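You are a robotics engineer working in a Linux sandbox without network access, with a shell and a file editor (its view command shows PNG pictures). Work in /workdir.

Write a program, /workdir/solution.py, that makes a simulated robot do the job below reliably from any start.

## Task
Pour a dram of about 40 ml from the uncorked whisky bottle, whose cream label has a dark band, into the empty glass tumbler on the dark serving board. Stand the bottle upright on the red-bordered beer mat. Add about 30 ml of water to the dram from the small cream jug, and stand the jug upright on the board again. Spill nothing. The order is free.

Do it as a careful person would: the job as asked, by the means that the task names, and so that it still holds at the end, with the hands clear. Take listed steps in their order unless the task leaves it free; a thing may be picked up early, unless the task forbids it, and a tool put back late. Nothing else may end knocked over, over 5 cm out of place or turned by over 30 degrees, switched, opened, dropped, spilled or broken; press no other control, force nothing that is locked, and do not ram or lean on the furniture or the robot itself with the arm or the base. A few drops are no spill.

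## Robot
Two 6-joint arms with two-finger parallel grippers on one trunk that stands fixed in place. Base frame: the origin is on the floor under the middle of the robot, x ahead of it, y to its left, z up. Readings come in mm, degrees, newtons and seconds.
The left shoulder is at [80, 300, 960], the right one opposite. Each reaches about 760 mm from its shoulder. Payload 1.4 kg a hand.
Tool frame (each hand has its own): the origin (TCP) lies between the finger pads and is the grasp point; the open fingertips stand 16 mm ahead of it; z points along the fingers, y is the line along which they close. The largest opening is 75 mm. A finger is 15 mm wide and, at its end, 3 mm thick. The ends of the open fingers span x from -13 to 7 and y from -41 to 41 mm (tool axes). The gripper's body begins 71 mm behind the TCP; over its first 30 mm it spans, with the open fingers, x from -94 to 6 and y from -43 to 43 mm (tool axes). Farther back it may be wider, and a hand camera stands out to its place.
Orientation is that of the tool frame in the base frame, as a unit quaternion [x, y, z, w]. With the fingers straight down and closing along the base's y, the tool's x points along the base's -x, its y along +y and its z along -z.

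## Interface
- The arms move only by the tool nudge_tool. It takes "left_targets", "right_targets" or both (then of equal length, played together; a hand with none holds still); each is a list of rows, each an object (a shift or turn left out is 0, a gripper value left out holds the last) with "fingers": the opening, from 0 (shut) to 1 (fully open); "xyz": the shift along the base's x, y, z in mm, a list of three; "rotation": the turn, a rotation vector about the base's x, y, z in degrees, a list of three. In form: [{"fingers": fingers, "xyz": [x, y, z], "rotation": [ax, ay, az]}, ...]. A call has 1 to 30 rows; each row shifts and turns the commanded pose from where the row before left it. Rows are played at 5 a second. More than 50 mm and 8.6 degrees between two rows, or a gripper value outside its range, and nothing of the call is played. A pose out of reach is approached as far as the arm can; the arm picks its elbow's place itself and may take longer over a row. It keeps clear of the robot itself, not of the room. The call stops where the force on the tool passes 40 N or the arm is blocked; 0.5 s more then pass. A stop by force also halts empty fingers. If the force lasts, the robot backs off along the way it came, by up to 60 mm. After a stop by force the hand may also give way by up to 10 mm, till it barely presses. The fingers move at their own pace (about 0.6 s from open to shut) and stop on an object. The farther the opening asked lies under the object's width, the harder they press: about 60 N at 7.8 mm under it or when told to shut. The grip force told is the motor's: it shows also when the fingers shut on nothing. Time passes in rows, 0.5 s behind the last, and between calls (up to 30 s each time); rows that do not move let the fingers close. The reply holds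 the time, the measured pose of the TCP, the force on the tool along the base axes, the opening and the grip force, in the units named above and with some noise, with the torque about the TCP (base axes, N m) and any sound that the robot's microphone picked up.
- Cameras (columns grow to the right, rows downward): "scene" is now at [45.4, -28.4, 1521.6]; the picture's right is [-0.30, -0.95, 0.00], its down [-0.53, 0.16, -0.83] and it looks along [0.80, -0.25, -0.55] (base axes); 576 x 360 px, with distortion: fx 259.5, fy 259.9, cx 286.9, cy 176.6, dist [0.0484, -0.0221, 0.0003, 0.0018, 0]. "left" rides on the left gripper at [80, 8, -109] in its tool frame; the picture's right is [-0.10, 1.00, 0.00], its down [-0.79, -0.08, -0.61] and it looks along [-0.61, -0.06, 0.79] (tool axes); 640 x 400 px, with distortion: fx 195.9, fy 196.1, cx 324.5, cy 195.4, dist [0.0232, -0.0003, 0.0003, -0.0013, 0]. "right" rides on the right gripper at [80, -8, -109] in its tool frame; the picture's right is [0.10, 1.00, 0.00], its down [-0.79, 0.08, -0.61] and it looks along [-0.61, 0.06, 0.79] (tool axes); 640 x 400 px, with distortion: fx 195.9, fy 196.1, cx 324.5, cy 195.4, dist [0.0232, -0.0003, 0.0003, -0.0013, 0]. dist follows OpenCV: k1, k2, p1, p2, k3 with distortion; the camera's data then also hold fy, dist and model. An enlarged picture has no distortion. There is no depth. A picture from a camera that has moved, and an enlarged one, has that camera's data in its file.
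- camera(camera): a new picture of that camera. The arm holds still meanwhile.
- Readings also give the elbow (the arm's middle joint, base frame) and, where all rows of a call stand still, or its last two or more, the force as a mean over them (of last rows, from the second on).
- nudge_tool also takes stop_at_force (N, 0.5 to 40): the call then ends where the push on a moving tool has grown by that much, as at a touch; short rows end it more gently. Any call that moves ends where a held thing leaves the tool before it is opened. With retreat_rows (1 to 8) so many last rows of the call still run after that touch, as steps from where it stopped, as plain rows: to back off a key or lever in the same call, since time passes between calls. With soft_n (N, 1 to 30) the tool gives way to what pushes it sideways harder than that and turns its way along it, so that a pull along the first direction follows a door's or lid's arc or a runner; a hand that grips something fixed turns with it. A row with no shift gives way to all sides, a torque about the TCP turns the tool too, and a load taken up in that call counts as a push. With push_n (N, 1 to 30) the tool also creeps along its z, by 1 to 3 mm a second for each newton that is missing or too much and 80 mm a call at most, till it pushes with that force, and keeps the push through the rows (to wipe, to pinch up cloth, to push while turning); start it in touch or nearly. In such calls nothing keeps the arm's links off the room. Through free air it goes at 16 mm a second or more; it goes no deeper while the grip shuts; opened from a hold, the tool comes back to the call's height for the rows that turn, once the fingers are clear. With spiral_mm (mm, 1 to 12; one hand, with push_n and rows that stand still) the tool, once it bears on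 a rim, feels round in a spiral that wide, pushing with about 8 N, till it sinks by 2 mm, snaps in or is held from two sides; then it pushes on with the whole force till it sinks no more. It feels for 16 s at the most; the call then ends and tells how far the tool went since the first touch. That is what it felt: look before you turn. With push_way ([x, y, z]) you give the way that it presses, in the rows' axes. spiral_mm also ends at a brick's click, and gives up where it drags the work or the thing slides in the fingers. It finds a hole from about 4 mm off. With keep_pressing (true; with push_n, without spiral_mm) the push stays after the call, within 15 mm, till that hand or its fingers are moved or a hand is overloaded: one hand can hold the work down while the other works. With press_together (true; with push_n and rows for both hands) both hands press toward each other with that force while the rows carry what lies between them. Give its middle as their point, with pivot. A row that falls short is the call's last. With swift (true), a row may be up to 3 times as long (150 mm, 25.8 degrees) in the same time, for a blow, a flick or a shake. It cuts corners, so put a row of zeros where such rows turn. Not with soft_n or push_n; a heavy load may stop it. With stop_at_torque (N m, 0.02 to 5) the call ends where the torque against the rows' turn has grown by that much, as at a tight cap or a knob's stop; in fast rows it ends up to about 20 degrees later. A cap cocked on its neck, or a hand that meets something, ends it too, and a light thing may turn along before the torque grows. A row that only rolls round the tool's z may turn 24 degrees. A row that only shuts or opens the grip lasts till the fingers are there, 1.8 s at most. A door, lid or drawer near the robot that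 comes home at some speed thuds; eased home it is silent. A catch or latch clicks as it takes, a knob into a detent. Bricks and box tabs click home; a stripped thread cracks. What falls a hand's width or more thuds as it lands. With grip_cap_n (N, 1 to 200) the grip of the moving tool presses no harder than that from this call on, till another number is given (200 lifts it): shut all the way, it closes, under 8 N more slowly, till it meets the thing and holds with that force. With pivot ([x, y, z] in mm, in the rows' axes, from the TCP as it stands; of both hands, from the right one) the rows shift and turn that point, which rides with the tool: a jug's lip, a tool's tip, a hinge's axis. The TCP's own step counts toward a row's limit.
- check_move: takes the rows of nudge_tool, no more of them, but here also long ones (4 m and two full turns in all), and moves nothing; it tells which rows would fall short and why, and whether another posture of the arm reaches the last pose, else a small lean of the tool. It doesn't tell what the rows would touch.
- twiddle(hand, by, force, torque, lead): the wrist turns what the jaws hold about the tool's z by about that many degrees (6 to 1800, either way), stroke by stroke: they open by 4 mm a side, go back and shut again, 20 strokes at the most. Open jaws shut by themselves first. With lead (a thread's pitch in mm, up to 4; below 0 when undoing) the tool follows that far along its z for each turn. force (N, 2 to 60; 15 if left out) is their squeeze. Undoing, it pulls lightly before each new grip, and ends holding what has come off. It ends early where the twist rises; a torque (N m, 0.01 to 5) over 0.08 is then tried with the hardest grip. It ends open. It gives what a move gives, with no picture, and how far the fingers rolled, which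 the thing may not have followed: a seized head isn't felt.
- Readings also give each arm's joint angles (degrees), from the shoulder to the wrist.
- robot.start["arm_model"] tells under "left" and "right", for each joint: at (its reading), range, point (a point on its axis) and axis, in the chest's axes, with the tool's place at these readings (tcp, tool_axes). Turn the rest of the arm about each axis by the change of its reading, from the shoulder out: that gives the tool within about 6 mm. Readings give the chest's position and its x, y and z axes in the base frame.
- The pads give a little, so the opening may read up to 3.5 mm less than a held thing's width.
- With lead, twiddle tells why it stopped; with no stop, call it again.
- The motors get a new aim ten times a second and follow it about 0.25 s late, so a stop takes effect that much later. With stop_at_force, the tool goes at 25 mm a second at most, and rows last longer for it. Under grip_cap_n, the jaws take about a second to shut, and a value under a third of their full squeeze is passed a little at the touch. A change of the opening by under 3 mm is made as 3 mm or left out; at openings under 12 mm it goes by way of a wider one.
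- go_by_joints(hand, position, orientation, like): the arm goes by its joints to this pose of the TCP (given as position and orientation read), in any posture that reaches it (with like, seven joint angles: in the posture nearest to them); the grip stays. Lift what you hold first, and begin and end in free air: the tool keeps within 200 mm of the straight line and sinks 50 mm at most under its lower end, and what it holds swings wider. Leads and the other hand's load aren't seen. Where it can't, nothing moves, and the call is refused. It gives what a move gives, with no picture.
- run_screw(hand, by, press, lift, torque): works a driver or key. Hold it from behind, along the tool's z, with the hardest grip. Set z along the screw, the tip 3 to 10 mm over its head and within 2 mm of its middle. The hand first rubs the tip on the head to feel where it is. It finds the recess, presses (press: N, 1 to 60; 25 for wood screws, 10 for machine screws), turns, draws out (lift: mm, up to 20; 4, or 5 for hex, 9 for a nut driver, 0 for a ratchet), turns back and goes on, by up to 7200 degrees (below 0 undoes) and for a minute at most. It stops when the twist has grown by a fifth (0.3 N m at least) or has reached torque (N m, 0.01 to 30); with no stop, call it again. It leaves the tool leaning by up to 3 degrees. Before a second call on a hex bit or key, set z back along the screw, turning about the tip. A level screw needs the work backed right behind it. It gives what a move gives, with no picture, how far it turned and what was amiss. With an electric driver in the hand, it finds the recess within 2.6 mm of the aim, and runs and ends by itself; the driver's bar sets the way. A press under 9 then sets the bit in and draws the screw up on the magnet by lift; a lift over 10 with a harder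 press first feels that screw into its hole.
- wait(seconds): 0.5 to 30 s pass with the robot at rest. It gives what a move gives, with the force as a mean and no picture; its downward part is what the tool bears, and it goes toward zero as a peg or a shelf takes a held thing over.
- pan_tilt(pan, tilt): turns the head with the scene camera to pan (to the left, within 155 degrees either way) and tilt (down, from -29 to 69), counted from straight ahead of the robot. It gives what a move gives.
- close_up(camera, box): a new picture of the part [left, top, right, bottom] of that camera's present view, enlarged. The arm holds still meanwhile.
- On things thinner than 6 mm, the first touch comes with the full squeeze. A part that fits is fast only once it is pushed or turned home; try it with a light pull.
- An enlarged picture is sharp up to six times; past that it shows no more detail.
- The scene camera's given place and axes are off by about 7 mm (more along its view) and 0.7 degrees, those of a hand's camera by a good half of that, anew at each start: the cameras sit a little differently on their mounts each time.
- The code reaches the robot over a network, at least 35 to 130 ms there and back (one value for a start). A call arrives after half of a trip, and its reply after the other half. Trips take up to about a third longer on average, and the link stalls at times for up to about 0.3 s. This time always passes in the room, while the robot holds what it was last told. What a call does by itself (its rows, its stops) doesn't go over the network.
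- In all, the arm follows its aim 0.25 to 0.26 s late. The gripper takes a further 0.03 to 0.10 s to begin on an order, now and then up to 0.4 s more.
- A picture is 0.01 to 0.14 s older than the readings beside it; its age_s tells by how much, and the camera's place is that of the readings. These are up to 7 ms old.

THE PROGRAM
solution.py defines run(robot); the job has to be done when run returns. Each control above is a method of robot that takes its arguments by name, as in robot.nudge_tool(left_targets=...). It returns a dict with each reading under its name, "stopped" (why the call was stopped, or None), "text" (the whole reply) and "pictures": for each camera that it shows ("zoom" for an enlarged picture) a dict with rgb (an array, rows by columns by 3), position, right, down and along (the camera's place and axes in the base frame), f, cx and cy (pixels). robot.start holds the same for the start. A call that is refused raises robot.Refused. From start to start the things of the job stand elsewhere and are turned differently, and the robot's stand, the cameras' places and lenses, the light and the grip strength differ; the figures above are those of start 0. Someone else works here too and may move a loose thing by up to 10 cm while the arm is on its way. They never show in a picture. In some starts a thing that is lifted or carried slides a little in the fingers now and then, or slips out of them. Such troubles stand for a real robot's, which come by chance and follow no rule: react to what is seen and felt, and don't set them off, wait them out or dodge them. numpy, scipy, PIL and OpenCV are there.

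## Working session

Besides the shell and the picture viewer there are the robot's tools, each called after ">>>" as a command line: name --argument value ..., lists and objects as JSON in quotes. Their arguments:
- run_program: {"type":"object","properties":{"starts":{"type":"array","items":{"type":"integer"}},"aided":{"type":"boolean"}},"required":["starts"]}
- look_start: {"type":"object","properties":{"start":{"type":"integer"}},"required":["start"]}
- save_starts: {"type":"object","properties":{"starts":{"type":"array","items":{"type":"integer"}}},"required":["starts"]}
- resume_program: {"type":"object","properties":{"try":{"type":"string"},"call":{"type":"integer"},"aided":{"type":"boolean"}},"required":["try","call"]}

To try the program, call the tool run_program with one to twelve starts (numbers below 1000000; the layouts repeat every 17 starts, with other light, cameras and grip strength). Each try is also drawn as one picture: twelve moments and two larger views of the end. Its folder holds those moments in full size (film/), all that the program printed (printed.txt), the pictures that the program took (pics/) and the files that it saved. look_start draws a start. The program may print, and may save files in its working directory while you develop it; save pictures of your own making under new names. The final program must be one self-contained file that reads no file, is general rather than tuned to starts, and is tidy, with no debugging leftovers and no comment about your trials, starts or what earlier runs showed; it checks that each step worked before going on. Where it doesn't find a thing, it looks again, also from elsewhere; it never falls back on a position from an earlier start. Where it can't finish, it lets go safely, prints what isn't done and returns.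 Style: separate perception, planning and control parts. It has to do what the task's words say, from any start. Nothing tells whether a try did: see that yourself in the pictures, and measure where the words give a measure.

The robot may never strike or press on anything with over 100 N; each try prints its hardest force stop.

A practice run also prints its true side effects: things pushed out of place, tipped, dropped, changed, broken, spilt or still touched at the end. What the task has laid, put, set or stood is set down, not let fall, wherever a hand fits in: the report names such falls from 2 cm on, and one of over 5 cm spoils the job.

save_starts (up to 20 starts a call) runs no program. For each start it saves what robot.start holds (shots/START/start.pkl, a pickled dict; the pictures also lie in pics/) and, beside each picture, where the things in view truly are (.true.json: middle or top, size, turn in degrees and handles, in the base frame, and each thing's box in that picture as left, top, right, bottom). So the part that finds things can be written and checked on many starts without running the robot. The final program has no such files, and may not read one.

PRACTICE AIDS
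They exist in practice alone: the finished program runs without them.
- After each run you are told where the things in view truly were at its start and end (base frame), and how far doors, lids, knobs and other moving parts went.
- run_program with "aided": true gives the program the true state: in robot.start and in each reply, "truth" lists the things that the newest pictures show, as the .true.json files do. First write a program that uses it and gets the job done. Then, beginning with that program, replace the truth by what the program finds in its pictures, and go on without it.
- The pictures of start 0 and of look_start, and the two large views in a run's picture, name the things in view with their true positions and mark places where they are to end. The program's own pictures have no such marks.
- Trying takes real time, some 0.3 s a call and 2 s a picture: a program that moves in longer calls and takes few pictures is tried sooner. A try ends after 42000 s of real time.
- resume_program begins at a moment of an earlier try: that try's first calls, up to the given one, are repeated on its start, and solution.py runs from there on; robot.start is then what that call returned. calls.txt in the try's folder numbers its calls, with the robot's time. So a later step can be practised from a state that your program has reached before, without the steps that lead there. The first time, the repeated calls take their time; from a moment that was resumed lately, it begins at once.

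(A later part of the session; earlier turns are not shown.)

```bash
cd /workdir && cat src/c2_world.py src/c_view.py
```

```text
# ======================================================================================
# Perception: what is known about the hands and the room
# ======================================================================================
# Moving bodies are covered by balls: rows of x, y, z and radius.

def moved_balls(p, balls):
    centres = carry(p, balls[:, :3])
    return np.concatenate([centres, np.broadcast_to(balls[:, 3:], centres[..., :1].shape)], -1)


@cache
def gripper_balls(opening):
    slices = ((14, -3, 3), (7, -9, 3), (0, -16, 4.5), (-7, -23, 6), (-14, -27, 7.5),
              (-22, -31, 10), (-32, -37, 14), (-44, -48, 19), (-58, -66, 24))
    fingers = [(x, side * (opening + thick) / 2, z, thick / 2)
               for z, top, thick in slices for side in (1, -1)
               for x in np.linspace(top + thick / 2, 7 - thick / 2, 3)]
    fingers += [(3, side * (opening / 2 + y), -62, 5) for y in (4, 21) for side in (1, -1)]
    body = [(x, y, -86, 20) for x in (-76, -44, -12) for y in (-32, 0, 32)]
    motor = [(-44, 0, z, 35) for z in (-120, -150, -180)]
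    camera = [(83, 0, -113, 20), (52, 0, -116, 10), (30, 0, -116, 10), (10, 0, -116, 10)]
    return np.array(fingers + body + motor + camera)


def arm_balls(chain, joints):
    frames = chain.frames(joints)
    forearm = np.array([(0, 0, 0, 50)] + [(x, 0, 55, 38) for x in np.linspace(45, 245, 5)])
    wrist = np.array([(74, 0, 55, 36), (35, 0, 35, 34)], float)
    return np.concatenate([moved_balls(frames[..., 2, :, :], forearm),
                           moved_balls(frames[..., 3, :, :], wrist)], -2)


@cache
def handle_and_spout():
    core = stroke([(-r, 0, z) for r, z in JUG_HANDLE], 6)[:, :3]
    spout = [(34, 0, 82.5, 4.5), (30, 7, 82, 5), (30, -7, 82, 5), (29, 0, 76, 5)]
    return np.vstack([np.c_[core, np.full(len(core), JUG_HANDLE_RADIUS + 0.5)], spout])


@cache
def vessel_balls(name):
    radii, heights = np.transpose({"bottle": BOTTLE, "jug": JUG, "tumbler": TUMBLER}[name])
    levels = np.linspace(radii[0], heights[-1] - radii[-1], int(heights[-1] / 17))
    balls = [(0, 0, z, np.interp(z, heights, radii)) for z in levels]
    for z, size in ((9, 9), (heights[-1] - 3, 3)):
        around = compass(np.arange(0, 360, 36.0)) * (np.interp(z, heights, radii) - size + 1)
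        balls += [(x, y, z, size) for x, y, _ in around]
    return np.vstack([balls, handle_and_spout()]) if name == "jug" else np.array(balls)


STEPPED = {"bottle": ((32.5, 190), (22, 215), (15, 274)), "dasher": ((21, 70), (14, 104), (4, 124))}


@dataclass
class Obstacles:
    frame: np.ndarray = field(default_factory=pose)     # that the boxes are given in
    boxes: list = field(default_factory=list)           # low and high corners
    posts: list = field(default_factory=list)           # x, y, z of the top, radius
    balls: list = field(default_factory=list)

    def distance(self, points):
        flat = points.reshape(-1, 3)
        nearest = np.full(len(flat), 1000.0)
        local = carry(inverse(self.frame), flat)
        for low, high in self.boxes:
            nearest = np.minimum(nearest, np.maximum(low - local, local - high).max(1))
        for x, y, top, radius in self.posts:
            out, over = np.hypot(flat[:, 0] - x, flat[:, 1] - y) - radius, flat[:, 2] - top
            nearest = np.minimum(nearest, np.where(np.minimum(out, over) > 0, np.hypot(out, over),
                                                   np.maximum(out, over)))
        for balls in self.balls:
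            for part in np.array_split(np.arange(len(flat)), 1 + len(flat) // 20000):
                gaps = cdist(flat[part], balls[:, :3]) - balls[:, 3]
                nearest[part] = np.minimum(nearest[part], gaps.min(1))
        return nearest.reshape(points.shape[:-1])

    def clearance(self, balls):
        return (self.distance(balls[..., :3]) - balls[..., 3]).min(-1)

    def sight_gap(self, eye, points):
        """How near the lines of sight to the points pass by an obstacle."""
        along = np.linspace(0.08, 0.95, 50)[:, None, None] ** 1.7
        return self.distance(points + along * (eye - points)).min(0)

    def hide(self, eye, points):
        return self.sight_gap(eye, points) < 3.0


class Hand:
    """What is known about one hand: its readings, their error, and what it holds.

    The error is a Kalman filter's estimate of six joint offsets, a shift of the whole arm and
    the share by which the arm sags more under a load than the readings tell.
    """

    def __init__(self, side, reply):
        self.side = side
        root = np.add(reply["chest position"], (60, 300 if side == "left" else -300, 0))
        self.chain = Chain(root)
        self.error = np.r_[np.zeros(9), 0.1]
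        self.cover = np.diag([0.9, 0.6, 0.9, 2.0, 1.7, 2.8, 7.0, 7.0, 5.0, 0.06]) ** 2
        self.joints = self.opening = None
        self.mount = None       # the camera's pose in the tool frame
        self.held = None        # the name of what it holds
        self.grip = None        # the pose of that in the tool frame
        self.first_grip = None  # as it was when the fingers shut
        self.weight = 0.0       # the part of its weight that the hand bears
        self.read(reply)

    def read(self, reply):
        axes = Rotation.from_quat(reply[self.side + "_orientation"]).as_matrix()
        joints = self.chain.joints(pose(reply[self.side + "_position"], axes))
        if self.joints is not None:
            self.doubt(length(joints - self.joints) / 40)
        self.joints, self.opening = joints, reply[self.side + "_opening"]

    def doubt(self, amount):
        drift = np.array([0.1, 0.1, 0.1, 0.25, 0.3, 0.3, 1, 1, 1, 0])
        self.cover = self.cover + amount * np.diag(drift ** 2)

    def sag(self, joints):
        """The joints' give under one newton of the load."""
        if not self.held:
            return np.zeros_like(joints)
        middle = carry(self.grip, 0.4 * KINDS[self.held].height * UP)
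        levers = np.degrees(self.chain.jacobian(joints, middle)[..., 2, :]) / 1000
        return -np.degrees(levers / STIFFNESS)

    def has_slid(self):
        """Whether the load has slid so far that it had better be taken anew."""
        slide = gap(inverse(self.first_grip), inverse(self.grip))
        return length(slide[:3]) > 18 or length(slide[3:5]) > 20

    @property
    def flex(self):
        return self.error[9]

    @property
    def pose(self):
        joints = self.joints + self.error[:6] + self.flex * self.weight * self.sag(self.joints)
        return shifted(self.chain.hand(joints), self.error[6:9])

    def joints_for(self, poses):
        """The readings at which the empty hand truly has these poses."""
        return self.chain.joints(shifted(poses, -self.error[6:9])) - self.error[:6]

    def _slope(self):
        jacobian = self.chain.jacobian(self.joints + self.error[:6], place_of(self.mount))
        return np.c_[jacobian, np.eye(6)[:, :3], jacobian @ self.sag(self.joints) * self.weight]

    def camera_spread(self):
        slope = self._slope()
        return np.sqrt(np.diag(slope @ self.cover @ slope.T))

    def correct(self, change, information):
        """Take in a measured shift and turn of the camera."""
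        slope = self._slope()
        self.cover = inverse(inverse(self.cover) + slope.T @ information @ slope)
        self.error = self.error + self.cover @ slope.T @ information @ change

    def balls(self, poses, opening=None, held=None, grip=None):
        """Balls on the arm, the hand and its load; as they are now, unless told otherwise."""
        if opening is None:
            opening, held, grip = self.opening, self.held, self.grip
        carried = gripper_balls(opening)
        if held:
            carried = np.vstack([carried, moved_balls(grip, vessel_balls(held))])
        return np.concatenate([moved_balls(poses, carried),
                               arm_balls(self.chain, self.chain.joints(poses))], -2)


class World:
    """The hands, and the poses of the things that stand about."""

    def __init__(self, reply):
        self.hands = {side: Hand(side, reply) for side in ("left", "right")}
        self.things = {}
        self.room_yaw = 0.0
        self.volume = 0.0       # what the tumbler was last seen to hold
        self.poor_views = []    # places from which a pour was watched that did not work

    def read(self, reply):
        for hand in self.hands.values():
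            hand.read(reply)

    def knows(self, name):
        return name in self.things or any(hand.held == name for hand in self.hands.values())

    def pose_of(self, name):
        for hand in self.hands.values():
            if hand.held == name:
                return hand.pose @ hand.grip
        if name not in self.things:
            raise Trouble(f"the {name} was not found")
        return self.things[name]

    def supposing(self, **moves):
        """This world, were the named things to stand elsewhere or (given None) nowhere."""
        other = copy(self)
        other.things = {name: at for name, at in {**self.things, **moves}.items() if at is not None}
        return other

    def obstacles(self, *without):
        """Everything in the way, but for the named things, hands or "furniture"."""
        found = Obstacles()
        if "furniture" not in without and "board" in self.things:
            x, y, z = np.multiply(BOARD_SIZE, (0.5, 0.5, 1))
            found.frame = self.things["board"]
            found.boxes = [((-x, -y, -50), (x, y, z)),                      # board
                           ((-x - 55, -2000, -900), (900, 2000, 0)),        # counter
                           ((x + 35, -2000, 0), (900, 2000, 2000)),         # back bar
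                           ((-x, -2000, 0), (900, -y - 10, 130))]           # row of glasses
        for name, at in self.things.items():
            if name not in without + ("board", "mat"):
                steps = STEPPED.get(name, [(KINDS[name].radius, KINDS[name].height)])
                found.posts += [(*carry(at, top * UP), radius) for radius, top in steps]
                if name == "jug":
                    found.balls.append(moved_balls(at, handle_and_spout()))
        for side, hand in self.hands.items():
            if side not in without:
                found.balls.append(hand.balls(hand.pose, hand.opening))
            if hand.held and hand.held not in without:
                found.balls.append(moved_balls(hand.pose @ hand.grip, vessel_balls(hand.held)))
        return found


# ======================================================================================
# Perception: pictures, and fitting outlines to them
# ======================================================================================

class View:
    """A picture with its camera; the camera's pose has x right, y down and z ahead."""

    def __init__(self, rgb, camera, focal, centre, dist=None):
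        self.rgb, self.camera, self.dist = np.asarray(rgb), camera, dist
        self.focal, self.centre = np.asarray(focal, float), np.asarray(centre, float)
        self.size = np.array(self.rgb.shape[1::-1])
        self.free = np.ones(self.rgb.shape[:2], np.float32)
        self.screens = None     # gives, for a thing's name, the obstacles that may hide it
        self._edges = {}

    @classmethod
    def of(cls, picture):
        axes = np.stack([picture[k] for k in ("right", "down", "along")], 1)
        dist = np.array(picture["dist"], float) if "dist" in picture else None
        return cls(picture["rgb"], pose(picture["position"], turn(turn_of(axes))),
                   (picture["f"], picture.get("fy", picture["f"])),
                   (picture["cx"], picture["cy"]), dist)

    @property
    def eye(self):
        return place_of(self.camera)

    def pixels(self, local):
        """Pixels of points in the camera's own frame."""
        depth = np.maximum(local[..., 2], 1.0)
        x, y = local[..., 0] / depth, local[..., 1] / depth
        if self.dist is not None:
            k1, k2, p1, p2 = self.dist[:4].tolist()
            x, y = np.clip(x, -3, 3), np.clip(y, -3, 3)
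            r2 = np.minimum(x * x + y * y, 4.0)
            gain = 1 + k1 * r2 + k2 * r2 * r2
            x, y = (x * gain + 2 * p1 * x * y + p2 * (r2 + 2 * x * x),
                    y * gain + 2 * p2 * x * y + p1 * (r2 + 2 * y * y))
        (fx, fy), (cx, cy) = self.focal.tolist(), self.centre.tolist()
        return np.stack([fx * x + cx, fy * y + cy], -1)

    def project(self, points):
        return self.pixels((np.asarray(points, float) - self.eye) @ axes_of(self.camera))

    def rays(self, pixels):
        flat = (np.asarray(pixels, float) - self.centre) / self.focal
        if self.dist is not None:
            flat = cv2.undistortPoints(flat.reshape(-1, 1, 2), np.eye(3),
                                       self.dist).reshape(flat.shape)
        ahead = np.concatenate([flat, np.ones_like(flat[..., :1])], -1)
        return unit(ahead) @ axes_of(self.camera).T

    def edges(self, blur):
        """Edge directions as doubled angles (two channels), evened out for contrast."""
        if not self._edges:
            shade = cv2.GaussianBlur(np.log(self.rgb.astype(np.float32) + 14), (0, 0), 0.8)
            gx = cv2.Scharr(shade, -1, 1, 0, scale=1 / 32)
            gy = cv2.Scharr(shade, -1, 0, 1, scale=1 / 32)
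            xx, yy, xy = (gx * gx).sum(2), (gy * gy).sum(2), (gx * gy).sum(2)
            weight = self.free / (xx + yy + 0.06 ** 2)
            self._edges[0] = np.dstack([(xx - yy) * weight, 2 * xy * weight])
        blur = round(1.5 ** round(np.log(max(blur, 0.7)) / np.log(1.5)), 2)
        if blur not in self._edges:
            self._edges[blur] = cv2.GaussianBlur(self._edges[0], (0, 0), blur)
        return self._edges[blur]

    def match(self, outline, poses, blur_mm=0.0):
        """How well each point of an outline lies on an edge (-1 to 1), for each of the poses."""
        seen = (inverse(self.camera) @ poses.reshape(-1, 4, 4)).astype(np.float32)
        points, ways = outline[:, :3].astype(np.float32), outline[:, 3:].astype(np.float32)
        edges = self.edges(blur_mm * self.focal[0] / np.median(length(carry(seen[0], points))))
        scores = []
        for part in np.array_split(seen, 1 + len(seen) // 500):
            spin = np.swapaxes(axes_of(part), 1, 2)
            local = points @ spin + place_of(part)[:, None]
            at = self.pixels(local)
            du, dv = np.moveaxis(self.pixels(local + ways @ spin) - at, -1, 0)
            found = sample(edges, at)
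            scores.append((found[..., 0] * (dv * dv - du * du) - found[..., 1] * 2 * du * dv)
                          / (du * du + dv * dv + 1e-6))
        return np.vstack(scores)


def sample(image, pixels):
    return cv2.remap(image, np.clip(pixels, -9, 9000).astype(np.float32), None, cv2.INTER_LINEAR)


def outline_in(view, name, at):
    return KINDS[name].outline(carry(inverse(at), view.eye))


def shown_outline(view, name, at):
    """The part of a thing's outline that the view can show, and its share of the whole."""
    outline = outline_in(view, name, at)
    points = carry(at, outline[:, :3])
    shown = sample(view.free, view.project(points)[None])[0] > 0.99
    if view.screens and shown.any():
        shown[shown] = ~view.screens(name).hide(view.eye, points[shown])
    return outline[shown], shown.mean()


def climb(score, spread, rounds=14, count=240):
    """Maximise score(candidates, width) about zero by the cross-entropy method.

    width falls from 1 towards 0 as the search narrows.
    """
    random = np.random.default_rng(1)
    spread = np.asarray(spread, float)
    middle, cover = np.zeros(len(spread)), np.eye(len(spread))
    for k in range(rounds):
        tries = random.multivariate_normal(middle, cover, count * (3 if k == 0 else 1))
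        tries[0] = middle
        best = tries[np.argsort(-score(tries * spread, 0.7 ** k))[:count // 10]]
        cover = 0.25 * cover + 0.75 * (best - middle).T @ (best - middle) / len(best)
        middle = best.mean(0)
    return middle * spread


@dataclass
class Fit:
    pose: np.ndarray
    score: float        # how well the shown edges match, up to 1
    share: float        # of the outline that is shown, summed over the views


def fit(views, name, guess, spread, pull=0.002, axes=np.eye(3)):
    """The pose near guess at which a thing fits the views best.

    spread gives the expected error: shifts along the axes, and turns about them.
    """
    spread = np.asarray(spread, float)
    about = carry(guess, KINDS[name].height / 2 * UP)
    found = np.zeros(6)

    def moved(steps=0.0):
        return nudged(guess, (found + steps) @ np.kron(np.eye(2), axes), about)

    for part in (1.0, 0.2):
        shown = [(v, *shown_outline(v, name, moved())) for v in views]
        shown = [entry for entry in shown if entry[2] > 0.08]
        if not shown:
            return Fit(guess, 0.0, 0.0)

        def agreement(steps, blur):
            return np.hstack([v.match(o, moved(steps), blur) for v, o, _ in shown]).mean(1)

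        def score(steps, width):
            far = (((found + steps) / np.maximum(spread, 1e-6)) ** 2).sum(1)
            return agreement(steps, 0.4 * width * part * spread[:3].max()) - pull * far

        found = found + climb(score, spread * part, rounds=10)
    return Fit(moved(), agreement(0.0, 0.3)[0], sum(entry[2] for entry in shown))


def search(view, name, places, room_yaw, last_seen=None):
    """The best fit of a standing thing among grid places, or near where it was last seen."""
    yaws = np.add(KINDS[name].yaws, room_yaw)

    def lead_among(here, yaw):
        outline = outline_in(view, name, standing(here.mean(0), yaw))[::2]
        scores = view.match(outline, standing(here, yaw), 1.75).mean(1)
        return scores.max(), standing(here[scores.argmax()], yaw)

    def evidence(at):
        """Unlike a mean, this does not favour a turn in which the handle is hidden."""
        return (view.match(outline_in(view, name, at), at, 0.7) - 0.35).sum()

    cells = np.unique(np.floor(places[:, :2] / 60), axis=0, return_inverse=True)[1].ravel()
    leads = [max((lead_among(places[cells == cell], yaw) for yaw in yaws), key=itemgetter(0))
             for cell in range(cells.max() + 1)]
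    refit = partial(fit, [view], name, spread=(3, 3, 0, 0, 0, np.ptp(yaws[:2]) / 2))
    fits = [refit(lead) for _, lead in sorted(leads, key=itemgetter(0))[-4:]]
    found = max(fits, key=lambda f: f.score * np.sqrt(f.share))
    if last_seen is not None:
        again = refit(last_seen)
        found = again if again.score > 0.85 * found.score and again.share > 0.25 else found
    if name == "jug":
        found = refit(max(standing(place_of(found.pose), np.arange(0, 360, 4.0)), key=evidence))
    return found


def stitch(tiles):
    """One view made of several that were taken from the same place."""
    first = tiles[0]
    frame = np.array([(0, 0), (1, 0), (1, 1), (0, 1)], np.float32)
    corners = np.array([first.project(t.eye + 500 * t.rays(frame * t.size)) for t in tiles])
    origin = np.floor(corners.min((0, 1)))
    size = tuple((corners.max((0, 1)) - origin).astype(int).tolist())
    total = 0.0
    for tile, quad in zip(tiles, corners - origin):
        feather = np.outer(*(np.bartlett(n + 2)[1:-1] for n in tile.size[::-1]))[..., None]
        layer = np.dstack([tile.rgb * feather, feather]).astype(np.float32)
        warp = cv2.getPerspectiveTransform((frame * tile.size).astype(np.float32),
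                                           quad.astype(np.float32))
        total = total + cv2.warpPerspective(layer, warp, size)
    rgb = total[..., :3] / np.maximum(total[..., 3:], 1e-9)
    return View(rgb, first.camera, first.focal, first.centre - origin)


def grid_on(frame, x_span, y_span, z, step=5.0):
    """Places on a level grid laid out in the frame of a standing thing."""
    x, y = np.meshgrid(np.arange(*x_span, step), np.arange(*y_span, step))
    places = carry(frame, np.stack([x.ravel(), y.ravel(), 0 * x.ravel()], 1))
    places[:, 2] = z
    return places


def square_up(view, room_yaw, span):
    """The turn of the camera that makes the room's straight edges level or plumb.

    Gives the turn (a rotation vector) and its information matrix, in degrees.
    """
    grey = (np.sqrt(view.rgb.mean(2) / 255) * 255).astype(np.uint8)
    found = cv2.createLineSegmentDetector(cv2.LSD_REFINE_STD, 0.8, 0.6, 1.2).detect(grey)[0]
    if found is None:
        return np.zeros(3), np.zeros((3, 3))
    ends = found.reshape(-1, 2, 2)
    size = length(ends[:, 0] - ends[:, 1])
    keep = (size > 15) & (sample(view.free, ends.mean(1)[None])[0] > 0.5)
    if keep.sum() < 12:
        return np.zeros(3), np.zeros((3, 3))
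    rays, size = view.rays(ends[keep]), size[keep]
    normals = unit(np.cross(rays[:, 0], rays[:, 1]))
    room = turn(room_yaw * UP)
    lever = np.sqrt(1.001 - (unit(rays.sum(1)) @ room) ** 2)
    steps = [np.arange(-s, s + 0.1, 1.25) if s > 1 else [0.0] for s in span]
    tries = turn(np.stack(np.meshgrid(*steps), -1).reshape(-1, 3))
    misses = (np.abs(normals @ np.swapaxes(tries, 1, 2) @ room) / lever).min(2)
    spin = tries[(np.exp(-(misses / 0.022) ** 2) @ np.minimum(size, 100)).argmax()]
    noise, each = 0.35 / size + 0.002, np.arange(len(size))
    for _ in range(12):
        turned = normals @ spin.T
        misses = turned @ room / lever
        axis = np.abs(misses).argmin(1)
        miss = misses[each, axis]
        slope = np.radians(np.cross(turned, room.T[axis])) / lever[each, axis][:, None]
        weighted = slope.T / (noise * (1 + (miss / (2 * noise)) ** 2)) ** 2
        spin = turn(-np.linalg.solve(weighted @ slope + 0.03 * np.eye(3), weighted @ miss)) @ spin
    return turn_of(spin), weighted @ slope
```

```bash
cd /workdir && cat src/d2_gauge.py src/d_eyes.py
```

```text
# ======================================================================================
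# Perception: how much is in the tumbler
# ======================================================================================

class Gauge:
    """Reads the level through the tumbler's wall, with a hand's camera that holds still.

    The surface meets the wall in a ring: a light edge on the near side, a glint on the far one.
    """

    STEP = 0.25
    HEIGHTS = np.arange(10, 54, STEP)
    RADII = np.interp(HEIGHTS, *np.transpose(TUMBLER_INSIDE)[::-1])
    HALF_RING = 0.6     # from the ring's lower edge to the level
    FAINT = 0.7         # the least score of a ring, out of 1.5
    LEAST_ML = 7.0      # that shows as a ring

    def __init__(self, eyes, side):
        self.eyes, self.side, self.world = eyes, side, eyes.world
        tumbler = self.world.pose_of("tumbler")
        self.frame = corners_of("tumbler", shifted(tumbler, 8 * UP), 22)
        view = eyes.look(side, self.frame)
        view.screens = partial(view.screens, "tumbler")
        near = bearing(view.eye - place_of(tumbler))
        fits = [fit([view], "gauge", shifted(tumbler, by * compass(near)), (2, 2, 1.5, 0, 0, 0))
                for by in range(-10, 16, 5)]
        self.tumbler = max(fits, key=lambda f: f.score).pose
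        self.outline = outline_in(view, "tumbler", self.tumbler)
        self.clearness = view.match(self.outline, self.tumbler, 1.0).mean()
        axis = place_of(self.tumbler) + self.HEIGHTS[:, None, None] * UP
        self.walls = [view.project(axis + np.multiply.outer(self.RADII, compass(around)))
                      for around in (near + np.arange(-55, 56), near + np.arange(125, 236))]
        radius, floor = TUMBLER_INSIDE[0]
        self.volumes = (self.HEIGHTS + self.HALF_RING - floor) * np.pi * self.RADII * radius / 1000

    def _edges(self, view):
        """How clearly the near and the far wall get lighter upwards, at each height."""
        shade = np.log(view.rgb[..., 1].astype(np.float32) + 14)
        walls = [cv2.GaussianBlur(sample(shade, wall), (0, 0), 3.5, sigmaY=1.4)
                 for wall in self.walls]
        return np.tanh(np.gradient(walls, self.STEP, axis=1) / 0.1).mean(2)

    def _ring(self):
        """The volume under the best ring in a new picture; no ring gives 0 ml."""
        view = self.eyes.look(self.side, self.frame)
        if view.match(self.outline, self.tumbler, 1.0).mean() < 0.45 * self.clearness:
            raise Trouble("the tumbler is not seen where it stood")
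        near, far = self._edges(view)
        scores = near + np.clip(near, 0, maximum_filter1d(np.abs(far), 11) / 2)
        scores[self.volumes < max(self.LEAST_ML, self.world.volume - self.LEAST_ML)] = 0
        return self.volumes[scores.argmax()] if scores.max() > self.FAINT else 0.0

    def read(self):
        """Wait till the level stands, and give the volume."""
        volumes = []
        for _ in range(12):
            self.world.read(self.eyes.robot.wait(seconds=0.6))
            volumes = volumes[-2:] + [self._ring()]
            lost = min(volumes) == 0 and self.world.volume > 2 * self.LEAST_ML
            if len(volumes) == 3 and np.ptp(volumes) < 1 and not lost:
                self.world.volume = np.mean(volumes)
                return self.world.volume
        raise Trouble("the level in the tumbler cannot be read")


# ======================================================================================
# Perception: looking
# ======================================================================================

def corners_of(name, at, margin=15.0):
    """Points round a thing, to frame it in a picture."""
    kind = KINDS[name]
    around = compass(np.arange(0, 360, 45.0)) * (kind.radius + margin)
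    points = np.vstack([around - margin * UP, around + (kind.height + margin) * UP])
    if name == "jug":
        points = np.vstack([points, (-70 - margin, 0, 60)])
    return carry(at, points)


class Eyes:
    """Takes the pictures and keeps the world up to date with them."""

    def __init__(self, robot, world):
        self.robot, self.world = robot, world
        self.lenses = {name: View.of(p) for name, p in robot.start["pictures"].items()}
        self.scene_camera = None
        self.last_seen = {}     # where things stood before the newest survey
        self.missed = None      # a thing that has since been looked for in vain
        for side, hand in world.hands.items():
            hand.mount = self._find_mount(hand, self.lenses[side])

    @staticmethod
    def _find_mount(hand, lens):
        """Where a hand's camera sits, from how it sees the open fingers."""
        mount = inverse(hand.pose) @ lens.camera
        view, fingers = View(lens.rgb, mount, lens.focal, lens.centre, lens.dist), finger_outline()

        def score(steps, width):
            fits = view.match(fingers, pose(steps), 2 * width).mean(1)
            return fits - 0.004 * ((steps / 3.5) ** 2).sum(1)

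        return shifted(mount, -climb(score, (3.5, 3.5, 3.5)))

    def camera_pose(self, camera):
        hand = self.world.hands.get(camera)
        return hand.pose @ hand.mount if hand else self.scene_camera

    def pixels(self, camera, points):
        return self.lenses[camera].pixels(carry(inverse(self.camera_pose(camera)), points))

    def faces(self, camera, point):
        pixel = self.pixels(camera, point)
        return bool(np.all((pixel > 10) & (pixel < self.lenses[camera].size - 10)))

    def look(self, camera, points=None, box=None):
        """A new view: the camera's whole picture, or one enlarged to the points or the box."""
        if points is not None:
            size = self.lenses[camera].size
            pixels = np.clip(self.pixels(camera, points), 0, size)
            half = size / 2 * np.clip((np.ptp(pixels, axis=0) / size).max(), 1 / 6, 1)
            middle = np.clip((pixels.min(0) + pixels.max(0)) / 2, half, size - half)
            box = np.r_[middle - half, middle + half] if half[0] < 0.4 * size[0] else None
        if box is None:
            reply = self.robot.camera(camera=camera)
        else:
            reply = self.robot.close_up(camera=camera, box=box.tolist())
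        view = View.of(reply["pictures"][camera if box is None else "zoom"])
        view.camera = self.camera_pose(camera)
        view.screens = partial(self.world.obstacles, "furniture", camera)
        hand = self.world.hands.get(camera)
        for block in gripper_blocks(hand.opening) if hand else ():
            hull = cv2.convexHull(view.project(carry(hand.pose, block)).astype(np.int32))
            cv2.fillConvexPoly(view.free, hull, 0)
        return view

    def aim_head(self, pan, tilt):
        """Turn the head, and level its camera by the room's straight edges."""
        self.robot.pan_tilt(pan=pan, tilt=tilt)
        view = View.of(self.robot.camera(camera="scene")["pictures"]["scene"])
        spin = turn(square_up(view, 0.0, (1.25, 1.25, 15))[0])
        self.world.room_yaw = -yaw_of(spin)
        axes = turn(self.world.room_yaw * UP) @ spin @ axes_of(view.camera)
        self.scene_camera = pose(view.eye, axes)

    def panorama(self, camera):
        """The counter within reach, from four enlarged pictures."""
        size = self.lenses[camera].size
        area = [(x, y, COUNTER_Z) for x in (420, 850) for y in (-500, 420)]
        area += [(x, 330, COUNTER_Z + 290) for x in (450, 800)]
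        pixels = np.clip(self.pixels(camera, area), 0, size)
        low, high = pixels.min(0), pixels.max(0)
        tile = size * 0.53 * ((high - low) / size).max()
        starts = [low + (high - tile - low) * (i, j) for i in (0, 1) for j in (0, 1)]
        tiles = [self.look(camera, box=np.r_[start, start + tile])
                 for start in np.clip(starts, 0, size - tile)]
        view = stitch(tiles)
        view.screens = tiles[0].screens
        return view

    def survey(self):
        """Find anew everything that is not in a hand; the hands must be out of the view."""
        view, things = self.panorama("scene"), self.world.things
        self.last_seen = {name: at for name, at in things.items() if name != self.missed}
        self.missed = None
        things.clear()
        self._seek(view, "board", grid_on(pose(), (500, 780), (-400, 100), COUNTER_Z))
        board = fit([view], "board", self.world.pose_of("board"), (9, 5, 9, 0, 0, 0.7), 0).pose
        raised = (COUNTER_Z - place_of(board)[2]) * UP
        view.camera = self.scene_camera = shifted(self.scene_camera, raised)
        things["board"] = shifted(board, raised)
        self.seek_missing(view)
        mat = self.last_seen.get("mat")
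        if mat is not None and "bottle" in things and length(gap(mat, things["bottle"])[:2]) < 20:
            things.setdefault("mat", mat)       # the bottle hides most of a mat under it

    def seek_missing(self, view):
        board, x, y = self.world.pose_of("board"), BOARD_SIZE[0] / 2, BOARD_SIZE[1] / 2
        on_board = grid_on(board, (10 - x, x - 9), (10 - y, y - 9), BOARD_Z)
        on_counter = grid_on(board, (-x - 45, x + 40), (y + 25, y + 450), COUNTER_Z)
        for name, areas in (("jug", (on_board, on_counter)), ("bottle", (on_counter, on_board)),
                            ("jar", (on_board,)), ("tumbler", (on_board, on_counter)),
                            ("dasher", (on_board,)), ("mat", (on_counter,))):
            for places in areas:
                if not self.world.knows(name):
                    self._seek(view, name, places)

    def _seek(self, view, name, places):
        kind = KINDS[name]
        if name not in ("board", "mat"):
            others = Obstacles(posts=self.world.obstacles().posts)
            places = places[others.distance(places) > kind.radius - 6]
        if name == "jug":
            body = np.vstack([ring(22, z, step=18)[:, :3] for z in (20, 45, 70)])
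            light = sample(view.rgb.mean(2), view.project(places[:, None] + body))
            light = np.percentile(light, 20, axis=1)
            places = places[light > 0.6 * light.max()]
        found = search(view, name, places, self.world.room_yaw, self.last_seen.get(name))
        if found.score > kind.least_score and found.share > 0.25:
            self.world.things[name] = found.pose

    def locate(self, side):
        """Find where a hand truly is: its turn by the room's edges, its place by the things."""
        hand, view = self.world.hands[side], self.look(side)
        hand.doubt(0.5)
        span = 1.25 * np.ceil(2.5 * hand.camera_spread()[3:].max())
        spin, information = square_up(view, self.world.room_yaw, (span,) * 3)
        information = information @ inverse(np.eye(3) + 0.15 ** 2 * information)
        hand.correct(np.r_[0, 0, 0, spin], np.kron(np.diag([0, 1]), information))

        view.camera = self.camera_pose(side)
        spread = 1.3 * hand.camera_spread()
        marks = []
        for name, at in self.world.things.items():
            outline = shown_outline(view, name, at)[0][::2]
            marks.append(np.hstack([carry(at, outline[:, :3]), outline[:, 3:] @ axes_of(at).T]))
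        marks, found = np.vstack(marks), np.zeros(6)
        if len(marks) < 60:
            return
        for part in (1.0, 0.25):
            def score(steps, width):
                poses = nudged(pose(), found + steps, view.eye)
                fits = view.match(marks, poses, 0.5 * width * part * spread[:3].max()).mean(1)
                return fits - 0.001 * (((found + steps) / spread) ** 2).sum(1)

            found = found + climb(score, spread * part, rounds=10)
        if score(np.zeros((1, 6)), 0.0)[0] > 0.15:
            hand.correct(-found, np.diag([1.0, 1.0, 1.0, 10.0, 10.0, 10.0]))

    def _views_of(self, name, cameras):
        at = self.world.pose_of(name)
        middle = carry(at, KINDS[name].height / 2 * UP)
        return [self.look(c, corners_of(name, at)) for c in cameras if self.faces(c, middle)]

    def confirm(self, name, *cameras):
        """See that a standing thing is still in its place, and refine that place."""
        kind = KINDS[name]
        spread = (4, 4, 0, 0, 0, 4 if len(kind.yaws) > 1 else 0)
        found = fit(self._views_of(name, cameras), name, self.world.pose_of(name), spread)
        if found.score < kind.least_score:
            self.missed = name
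            raise Trouble(f"the {name} is not seen where it stood")
        self.world.things[name] = found.pose

    def track(self, side):
        """See how the thing in a hand lies in it."""
        hand = self.world.hands[side]
        self.locate(side)
        views = self._views_of(hand.held, ("scene", "left", "right"))
        at = hand.pose @ hand.grip
        closing = axes_of(hand.pose)[:, 1]
        ahead = unit(np.cross(closing, axes_of(at)[:, 2]))
        refit = partial(fit, views, hand.held, axes=[ahead, closing, np.cross(ahead, closing)])
        fits = [refit(at, (9, 4, 12, 1, 6, 6))]     # the pads keep it from leaning sideways
        fits += [refit(at @ pose(-slide * UP), (4, 3, 4, 0.7, 2, 2))
                 for slide in np.arange(0, 0.17 * KINDS[hand.held].height, 14)]
        found = max(fits, key=lambda f: f.score - length(gap(at, f.pose)) / 300)
        if found.score < KINDS[hand.held].least_score:
            raise Trouble(f"the {hand.held} is not seen in the hand")
        hand.grip = inverse(hand.pose) @ found.pose
```

```bash
cd /workdir && cat src/e_plan.py
```

```text
# ======================================================================================
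# Planning
# ======================================================================================

OTHER = {"left": "right", "right": "left"}
OPEN = 75.0
STAND_OFF = 85.0        # from where a hand goes in to grip
LIFT = 25.0             # how far a vessel is raised before it is carried off
LEEWAY = 38.0           # how far from its place the tumbler may be left
YAW_STEP = 7.2          # between the grips, and between the stands, that are tried
REGRIP_COST = 0.8
BOARD_EDGE = np.multiply(BOARD_SIZE, (0.5, 0.5, 1)) - (42, 42, 0)   # for a vessel's middle
ARM_ROOM = np.array([0, 0, 0, 10.0])    # added to the balls of one arm when the other moves


def grips_of(swings, holds, depth):
    """Poses of a vessel in the hand: its lip's bearing from the hand's, and (pitch, height)."""
    return np.array([inverse(hand_pose(height * UP, -swing, pitch) @ pose(depth * UP))
                     for swing in swings for pitch, height in holds])


@dataclass(frozen=True, eq=False)
class Vessel:
    name: str
    sides: tuple                # the hands that may take it
    grips: np.ndarray
    width: tuple                # the openings that a good grip can have
    weight: float               # a first guess, in newtons
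    lip: tuple = None
    lip_short: float = 0.0      # how far before the tumbler's middle the lip is held
    rim_gap: float = 0.0        # that is kept from the tumbler
    tilts: tuple = None         # from one at which nothing runs out yet
    outflow: tuple = None       # the most that can have run out by each of these tilts
    skews: tuple = (0,)         # how far beside its lip's own way it may be tilted


WHISKY = Vessel("bottle", ("left",), grips_of([-90], [(4, 138)], 4), width=(58, 68), weight=5.5,
                lip=(11, 0, 274), lip_short=13, rim_gap=10,
                tilts=(68, 80, 94, 97, 101, 108), outflow=(0, 80, 340, 385, 415, 445))
WATER = Vessel("jug", ("right", "left"),
               grips_of(YAW_STEP * np.r_[-6:7, 17:34:2],
                        [(20, 66), (30, 67), (40, 68), (50, 69)], -4),
               width=(56, 70), weight=3.0, lip=(32, 0, 86), lip_short=9, rim_gap=9,
               tilts=(30, 48, 78), outflow=(0, 55, 162), skews=(0, -10, 10, -18, 18, -26, 26))
GLASS = Vessel("tumbler", ("left", "right"), grips_of([0], [(14, 74), (20, 70), (28, 64)], -4),
               width=(62, 71), weight=2.5)
VESSELS = {vessel.name: vessel for vessel in (WHISKY, WATER, GLASS)}


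def shortfall(value, least, ample):
    """A cost that is 0 from ample on, rises steeply towards least and is endless below that."""
    spare = np.clip((value - least) / (ample - least), 0, 1)
    return np.where(value < least, np.inf, 0.5 * (1 - spare) ** 2 / (spare + 0.15))


def posture_cost(hand, poses, least_bend=5):
    """How near the joints come to their ends, and the elbow to being straight."""
    joints = hand.joints_for(poses)
    stretch = shortfall(joints[..., 2] - JOINT_RANGE[0, 2], least_bend, 24)
    return shortfall(joint_room(joints), 2, 20) + stretch + (joints[..., 4] / 150) ** 2


def backed_off(at, distance):
    return at @ pose(np.multiply.outer(distance, -UP))


def least(options):
    return min(cost for cost, _ in options)


def cheapest(options, what):
    """Of (cost, option) pairs, the option that costs least."""
    cost, option = min(options, key=itemgetter(0), default=(np.inf, None))
    if not np.isfinite(cost):
        raise Trouble(f"there is no free way to {what}")
    return option


class Pour:
    """A way of tilting a vessel with its lip over the tumbler, as low as it may be."""

    def __init__(self, vessel, grip, skew, heading, raised):
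        self.vessel, self.grip = vessel, grip
        self.skew, self.heading, self.raised = skew, heading, raised
        self.tilts = np.linspace(vessel.tilts[0], vessel.tilts[-1], 25)
        gripper = moved_balls(inverse(grip), gripper_balls(np.mean(vessel.width)))
        balls = np.vstack([vessel_balls(vessel.name), gripper])
        balls = moved_balls(self._tilted(self.tilts), balls)
        outside = np.maximum(length(balls[..., :2]) - KINDS["tumbler"].radius, 0)
        room = (balls[..., 3] + vessel.rim_gap) ** 2 - outside ** 2
        over_board = balls[..., 3] + vessel.rim_gap - KINDS["tumbler"].height
        lowest = np.where(room > 0, np.sqrt(np.abs(room)), over_board)
        self.heights = (lowest - balls[..., 2]).max(1)
        fingers = Obstacles(balls=[balls[0, -len(gripper):]])
        self.finger_gap = fingers.distance(np.array([-vessel.lip_short, 0, 0]))

    def _tilted(self, tilt):
        lip = pose((-self.vessel.lip_short, 0, 0), tipping(tilt))
        return lip @ standing(np.negative(self.vessel.lip), self.skew)

    def hold(self, tumbler, tilt, grip=None):
        """The hand's pose at this tilt, with the planned grip or another."""
        height = KINDS["tumbler"].height + self.raised + np.interp(tilt, self.tilts, self.heights)
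        return (standing(place_of(tumbler), self.heading)
                @ shifted(self._tilted(tilt), np.multiply.outer(height, UP))
                @ inverse(self.grip if grip is None else grip))


def best_pour(world, hand, vessel, grip, tumbler):
    """The cost of the best pour with this grip, and that pour."""
    if vessel is WATER and grip[2, 0] < 0:
        return np.inf, None     # a spout that points at the hand would pour over the fingers
    obstacles = world.obstacles("left", "right", "tumbler", vessel.name)
    headings, options = np.arange(0, 360, 6.0), [(np.inf, None)]
    use = np.array([1, 1, 1, 1, 0.3])       # the steepest tilt is seldom needed
    for skew in vessel.skews:
        pours = Pour(vessel, grip, skew, headings[:, None], 0.0)
        poses = pours.hold(tumbler, pours.tilts[::6])
        postures = ((posture_cost(hand, poses, 4 + 7 * use) * use).max(1) + (skew / 50) ** 2
                    + shortfall(pours.finger_gap, 11, 24))
        able = postures < least(options)
        if not able.any():
            continue
        balls = hand.balls(poses[able], np.mean(vessel.width), vessel.name, grip)
        for raised in (0, 10, 20):
            room = obstacles.clearance(balls + (0, 0, raised, 0)).min(1)
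            costs = (postures[able] + shortfall(room, 2, 30)
                     + ((pours.heights[8:].mean() + raised) / 50) ** 2)
            options.append((costs.min(), (skew, headings[able][costs.argmin()], raised)))
    cost, way = min(options, key=itemgetter(0))
    return cost, Pour(vessel, grip, *way) if np.isfinite(cost) else None


def pour_costs(world, vessel, tumbler):
    """The cost of pouring and of watching that, for each hand and grip."""
    costs = np.full((len(vessel.sides), len(vessel.grips)), np.inf)
    later = world.supposing(tumbler=tumbler, jug=None)
    for row, side in zip(costs, vessel.sides):
        pours = [(*best_pour(world, world.hands[side], vessel, vessel.grips[g], tumbler), g)
                 for g in np.flatnonzero(np.isfinite(grip_costs(vessel)))]
        watching = {}       # alike for all pours to one side
        for cost, pour, g in sorted(pours, key=itemgetter(0)):
            if pour:
                way = pour.heading < 180
                if way not in watching:
                    watching[way] = best_watch(later, side, pour)[0]
                row[g] = cost + watching[way]
    return costs


def hold_costs(world, hand, name, stands, grips):
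    """For each pose of a standing vessel and each grip, the cost of going in or out."""
    holds = (stands[:, None] @ inverse(grips)).reshape(-1, 4, 4)
    _, first, same = np.unique(holds[:, :3, 2:].round(2), True, True, axis=0)
    poses = backed_off(holds[first, None], np.linspace(0, STAND_OFF, 4))
    costs = np.maximum(posture_cost(hand, poses).max(-1),
                       posture_cost(hand, shifted(holds[first], LIFT * UP)))
    able = np.isfinite(costs)
    room = world.obstacles("left", "right", name).clearance(hand.balls(poses[able], OPEN))
    costs[able] += shortfall(room.min(-1), 1, 20)
    return costs[same].reshape(len(stands), len(grips))


@cache
def grip_costs(vessel):
    """How near the fingers come to a handle or a spout in each grip."""
    ears = Obstacles(balls=[handle_and_spout()] if vessel is WATER else [])
    ways = backed_off(inverse(vessel.grips)[:, None], np.linspace(0, STAND_OFF, 18))
    return shortfall(ears.clearance(moved_balls(ways, gripper_balls(OPEN))).min(1), 1, 10)


def room_for(world, shift):
    """Balls on the hand and the tumbler at both ends of a shift, if there is one."""
    if shift is None:
        return None
    holds = np.array([shift.at, shift.move_to]) @ inverse(shift.grip)
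    ways = backed_off(holds[:, None], np.array([0, STAND_OFF]))
    return world.hands[shift.side].balls(ways, OPEN, "tumbler", shift.grip).reshape(-1, 4)


def stand_costs(world, name, stands, kept_free=None):
    """How near a vessel would stand to other things, or to balls of room that is kept free."""
    neighbours = world.obstacles("left", "right", "furniture", name)
    if kept_free is not None:
        neighbours.balls.append(kept_free)
    return shortfall(neighbours.clearance(moved_balls(stands, vessel_balls(name))), 1, 30)


def stands_at(places, yaw=0.0, step=YAW_STEP):
    return standing(np.reshape(places, (-1, 1, 3)), yaw + np.arange(0, 360, step)).reshape(-1, 4, 4)


def mat_stands(world):
    """Poses in which to stand the bottle: in the mat's middle, or a little nearer."""
    middle = carry(world.pose_of("mat"), MAT_SIZE[2] * UP)
    return stands_at([middle - (by, 0, 0) for by in (0, 7, 13)], -100)


def places_by(world, at, distance):
    """Places on the board at this distance from a pose, on the robot's side of it."""
    board = world.pose_of("board")
    places = place_of(at) + distance * compass(np.arange(120, 241, 30.0))
    return carry(board, np.clip(carry(inverse(board), places), -BOARD_EDGE, BOARD_EDGE))


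def stands_near(world, at):
    """A pose in which to stand a vessel, and others that are a little nearer or turned."""
    places = np.vstack([place_of(at), *(places_by(world, at, by) for by in (8, 16, 26))])
    return standing(places[:, None], yaw_of(at) + np.r_[0, -6, 6, -12, 12]).reshape(-1, 4, 4)


def board_stands(world, first=None):
    """Poses in which to stand the jug on the board, beginning with first if that is one."""
    places = grid_on(world.pose_of("board"), (-58, 40), (-128, 129), BOARD_Z, 32)
    stands = stands_at(places)
    on_board = first is not None and place_of(first)[2] > BOARD_Z - 1
    return np.vstack([first[None], stands]) if on_board else stands


@dataclass
class Take:
    vessel: Vessel
    side: str
    at: np.ndarray              # the vessel's pose; a round one is counted as turned to suit
    grip: np.ndarray
    move_to: np.ndarray = None  # where to stand it, if it is not taken for pouring


def take_costs(world, vessel, stands):
    """The cost of taking or standing a vessel, for each hand, pose and grip."""
    return grip_costs(vessel) + np.array([
        hold_costs(world, world.hands[side], vessel.name, stands, vessel.grips)
        for side in vessel.sides])


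def ways_round(vessel, at):
    """The poses that a standing vessel may be counted to have."""
    return at[None] if vessel is WATER else stands_at(place_of(at), step=4.0)


def best_take(world, vessel, onward=0.0):
    """The cost of taking a vessel where it stands, given each hand's and grip's onward cost."""
    stands = ways_round(vessel, world.pose_of(vessel.name))
    costs = take_costs(world, vessel, stands) + onward
    h, s, g = np.unravel_index(costs.argmin(), costs.shape)
    return costs.min(), Take(vessel, vessel.sides[h], stands[s], vessel.grips[g])


def best_shift(world, there):
    """The cost of moving the tumbler there without turning it, and how to take it."""
    here, there = (ways_round(GLASS, at) for at in (world.pose_of("tumbler"), there))
    costs = take_costs(world, GLASS, here) + take_costs(world, GLASS, there)
    h, s, g = np.unravel_index(costs.argmin(), costs.shape)
    return (costs.min() + REGRIP_COST + stand_costs(world, "tumbler", there[s]),
            Take(GLASS, GLASS.sides[h], here[s], GLASS.grips[g], there[s]))


def best_turn(world, pouring, kept_free, later=None):
    """The cost of standing the jug anew till it can be taken to pour, now or in a later world."""
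    at, stands = world.pose_of("jug"), board_stands(world)
    crowding = stand_costs(world, "jug", stands, kept_free)
    if crowding.min() > 0.2:
        return np.inf, None
    stands, crowding = stands[crowding <= 0.2], crowding[crowding <= 0.2]
    there = take_costs(world, WATER, stands)
    onward = ((take_costs(later, WATER, stands) if later else there) + pouring).min((0, 2))
    for _ in range(3):
        standing_it = there + (crowding + onward + REGRIP_COST)[:, None]
        onward = np.minimum(onward, (there + standing_it.min(1, keepdims=True)).min((0, 2)))
    costs = take_costs(world, WATER, at[None]) + standing_it
    moves = length(gap(at, stands))
    costs += np.where(moves < 12, np.inf, moves / 2000)[:, None]
    h, s, g = np.unravel_index(costs.argmin(), costs.shape)
    return costs.min(), Take(WATER, WATER.sides[h], at, WATER.grips[g], stands[s])


def nearer_stands(world):
    """Poses on the front half of the board, or close by, to which the tumbler may be moved."""
    (x, y, _), close = BOARD_EDGE, places_by(world, world.pose_of("tumbler"), LEEWAY - 5)
    return pose([*close, *grid_on(world.pose_of("board"), (-x, 5), (-y, y), BOARD_Z, 35)])


def plan_serving(world, vessel):
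    """What to take next: the vessel to pour from it, or what has to stand otherwise first."""
    tumbler = world.pose_of("tumbler")
    cleared = world.supposing(jug=None) if vessel is WATER else world
    prospects = [(0.0, 0, None)]
    for stand in nearer_stands(world):
        trips = 1 if length(gap(tumbler, stand)[:3]) < LEEWAY else 2
        cost, shift = best_shift(cleared, stand)
        prospects.append((trips * cost, trips, shift))
    options = [(np.inf, None)]
    for shifting, trips, shift in sorted(prospects, key=itemgetter(0)):
        if shifting + 0.5 >= least(options):
            break
        stand = shift.move_to if shift else tumbler
        pouring = pour_costs(world, vessel, stand)[:, None]
        later = world.supposing(tumbler=stand)
        cost, take = best_take(later, vessel, pouring)
        first, take = best_shift(world, stand) if shift else (0.0, take)
        options.append((trips * first + cost, take))
        hope = shifting + (pouring + grip_costs(vessel)).min() + REGRIP_COST + 0.2
        if vessel is WATER and hope < least(options):
            cost, take = best_turn(world, pouring, room_for(world, shift), shift and later)
            options.append((shifting + cost, take))
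    return cheapest(options, f"bring the {vessel.name} to the tumbler")


def plan_return(world, vessel, stands):
    """How to take a vessel that is only to be stood elsewhere."""
    if vessel is GLASS:
        options = [best_shift(world, pose(place)) for place in np.unique(place_of(stands), axis=0)]
        options = [(cost + length(gap(stands[0], take.move_to)[:3]) / 80, take)
                   for cost, take in options]
    else:
        options = [best_take(world, vessel, take_costs(world, vessel, stands).min(1)[:, None])]
    return cheapest(options, f"put the {vessel.name} away")


def plan_stand(world, hand, stands, kept_free=None):
    """In which of these poses to stand what a hand holds; the first is preferred."""
    away = length(gap(stands[0], stands) * (2, 2, 2, 1, 1, 1))
    costs = (hold_costs(world, hand, hand.held, stands, hand.grip[None])[:, 0]
             + stand_costs(world, hand.held, stands, kept_free) + np.sqrt(away / away.max()))
    return cheapest(zip(costs, stands), f"stand the {hand.held}")


def best_watch(world, side, pour):
    """The cost of the best pose from which the other hand sees the level, and that pose."""
    worker, hand = world.hands[side], world.hands[OTHER[side]]
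    tumbler = place_of(world.pose_of("tumbler"))
    around, distance, rise, swerve = np.transpose(list(product(
        range(90, 271, 6), (260, 310, 360), (14, 18), (-20, 0, 20))))
    eyes = tumbler + 25 * UP + distance[:, None] * (compass(around)
                                                    + np.outer(np.tan(np.radians(rise)), UP))
    poses = hand_pose(eyes, around + 180 + swerve, 8 + rise) @ pose(-place_of(hand.mount))
    costs = ((distance / 800) ** 2 + (swerve / 100) ** 2 + (rise / 30) ** 2 - 0.3
             + sum(length(eyes - poor) < 90 for poor in world.poor_views)
             + posture_cost(hand, poses) + shortfall(place_of(poses)[:, 0], 280, 360))
    name, width = pour.vessel.name, np.mean(pour.vessel.width)
    pouring = worker.balls(pour.hold(pose(tumbler), pour.tilts[::6]), width, name, pour.grip)
    obstacles = world.obstacles("left", "right", name)
    screens = world.obstacles("left", "right", name, "tumbler", "furniture")
    screens.balls.append(pouring.reshape(-1, 4))
    obstacles.balls.append(np.vstack([*pouring, worker.balls(worker.pose)]) + ARM_ROOM)
    able = np.isfinite(costs)
    costs[able] += shortfall(obstacles.clearance(hand.balls(poses[able])), 12, 60)
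    wall = tumbler + np.vstack([ring(27, z, step=15)[:, :3] for z in (10, 42)])
    options = [(np.inf, None)]
    for cost, at in sorted(zip(costs, poses), key=itemgetter(0)):
        if cost < least(options):
            sight = screens.sight_gap(place_of(at @ hand.mount), wall).min()
            options.append((cost + shortfall(sight, 2, 25), at))
    return min(options, key=itemgetter(0))


def plan_pour(world, hand):
    """The pour for what a hand holds, and the pose to watch it from; None for what can't be."""
    pour = best_pour(world, hand, VESSELS[hand.held], hand.grip, world.pose_of("tumbler"))[1]
    return pour, best_watch(world, hand.side, pour)[1] if pour else None


def plan_view(world):
    """How to take the jug out of the way, if it would hide the level of the whisky."""
    left, right = world.hands["left"], world.hands["right"]
    tumbler = world.pose_of("tumbler")
    pour = best_pour(world, left, WHISKY, WHISKY.grips[0], tumbler)[1]
    if not pour or "jug" not in world.things or best_watch(world, "left", pour)[0] < 1.2:
        return None
    at = best_watch(world.supposing(jug=None), "left", pour)[1]
    if at is None:
        return None
    sight = np.linspace(carry(tumbler, 20 * UP), place_of(at @ right.mount), 12)
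    return best_turn(world, 0.0, np.c_[sight, np.full(12, 35)])[1]


def detours(start, goal):
    """Lists of corners to try between two poses: plain ones first, then ones at random."""
    for rise, front in product((None, 0, 40, 80, 130), (2000, 500, 420, 350)):
        corners = np.array([start, goal])
        corners[:, 0, 3] = np.minimum(corners[:, 0, 3], front)
        if rise is not None:
            corners[:, 2, 3] = corners[:, 2, 3].max() + rise
        yield from (corners, corners[1:], corners[:1])
    random = np.random.default_rng(1)
    for steps in random.uniform((-170, -110, 0, 0, 0, -25), (40, 110, 130, 0, 0, 25), (900, 2, 6)):
        yield [nudged(end, step, place_of(end)) for end, step in zip((start, goal), steps)]


def plan_route(world, side, goal):
    """Corner poses of a free way to the goal."""
    hand, other = world.hands[side], world.hands[OTHER[side]]
    start, obstacles = hand.pose, world.obstacles("left", "right", hand.held)
    obstacles.balls.append(other.balls(other.pose) + ARM_ROOM)
    ends = np.array([start, goal])
    room_at_ends = obstacles.clearance(hand.balls(ends))
    least_joint_room = min(5, joint_room(hand.joints_for(ends)).min() - 1)
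    options = [(np.inf, None)]
    for tried, corners in enumerate(detours(start, goal)):
        if tried >= 60 and least(options) < 0.5 + tried / 1000:
            break
        route = [start, *corners, goal]
        poses = np.vstack([line(a, b, 20, 8) for a, b in zip(route, route[1:])])
        if joint_room(hand.joints_for(poses)).min() >= least_joint_room:
            from_ends = length(place_of(poses)[:, None] - place_of(ends))
            wanted = np.minimum((room_at_ends + 0.3 * from_ends).min(1), 35)
            spare = (obstacles.clearance(hand.balls(poses)) - wanted) / np.maximum(wanted, 10)
            options.append((shortfall(spare.min(), -0.65, 0) + len(poses) / 100, route[1:]))
    return cheapest(options, f"move the {side} hand")


def lookout_pose(hand):
    """A pose from which a hand's camera sees the counter from another side."""
    return hand_pose((380, 130 * np.sign(hand.chain.root[1]), 1130), 0, 50)


def park_pose(hand):
    """A pose out of the head camera's view, with any load upright."""
    side = np.sign(hand.chain.root[1])
    if not hand.held:
        return hand_pose((300, 360 * side, 1080), -20 * side, 55)
    heading = bearing(inverse(hand.grip)[:3, 2])
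    return standing((410, 400 * side, 1010), 10 * side - heading) @ inverse(hand.grip)
```

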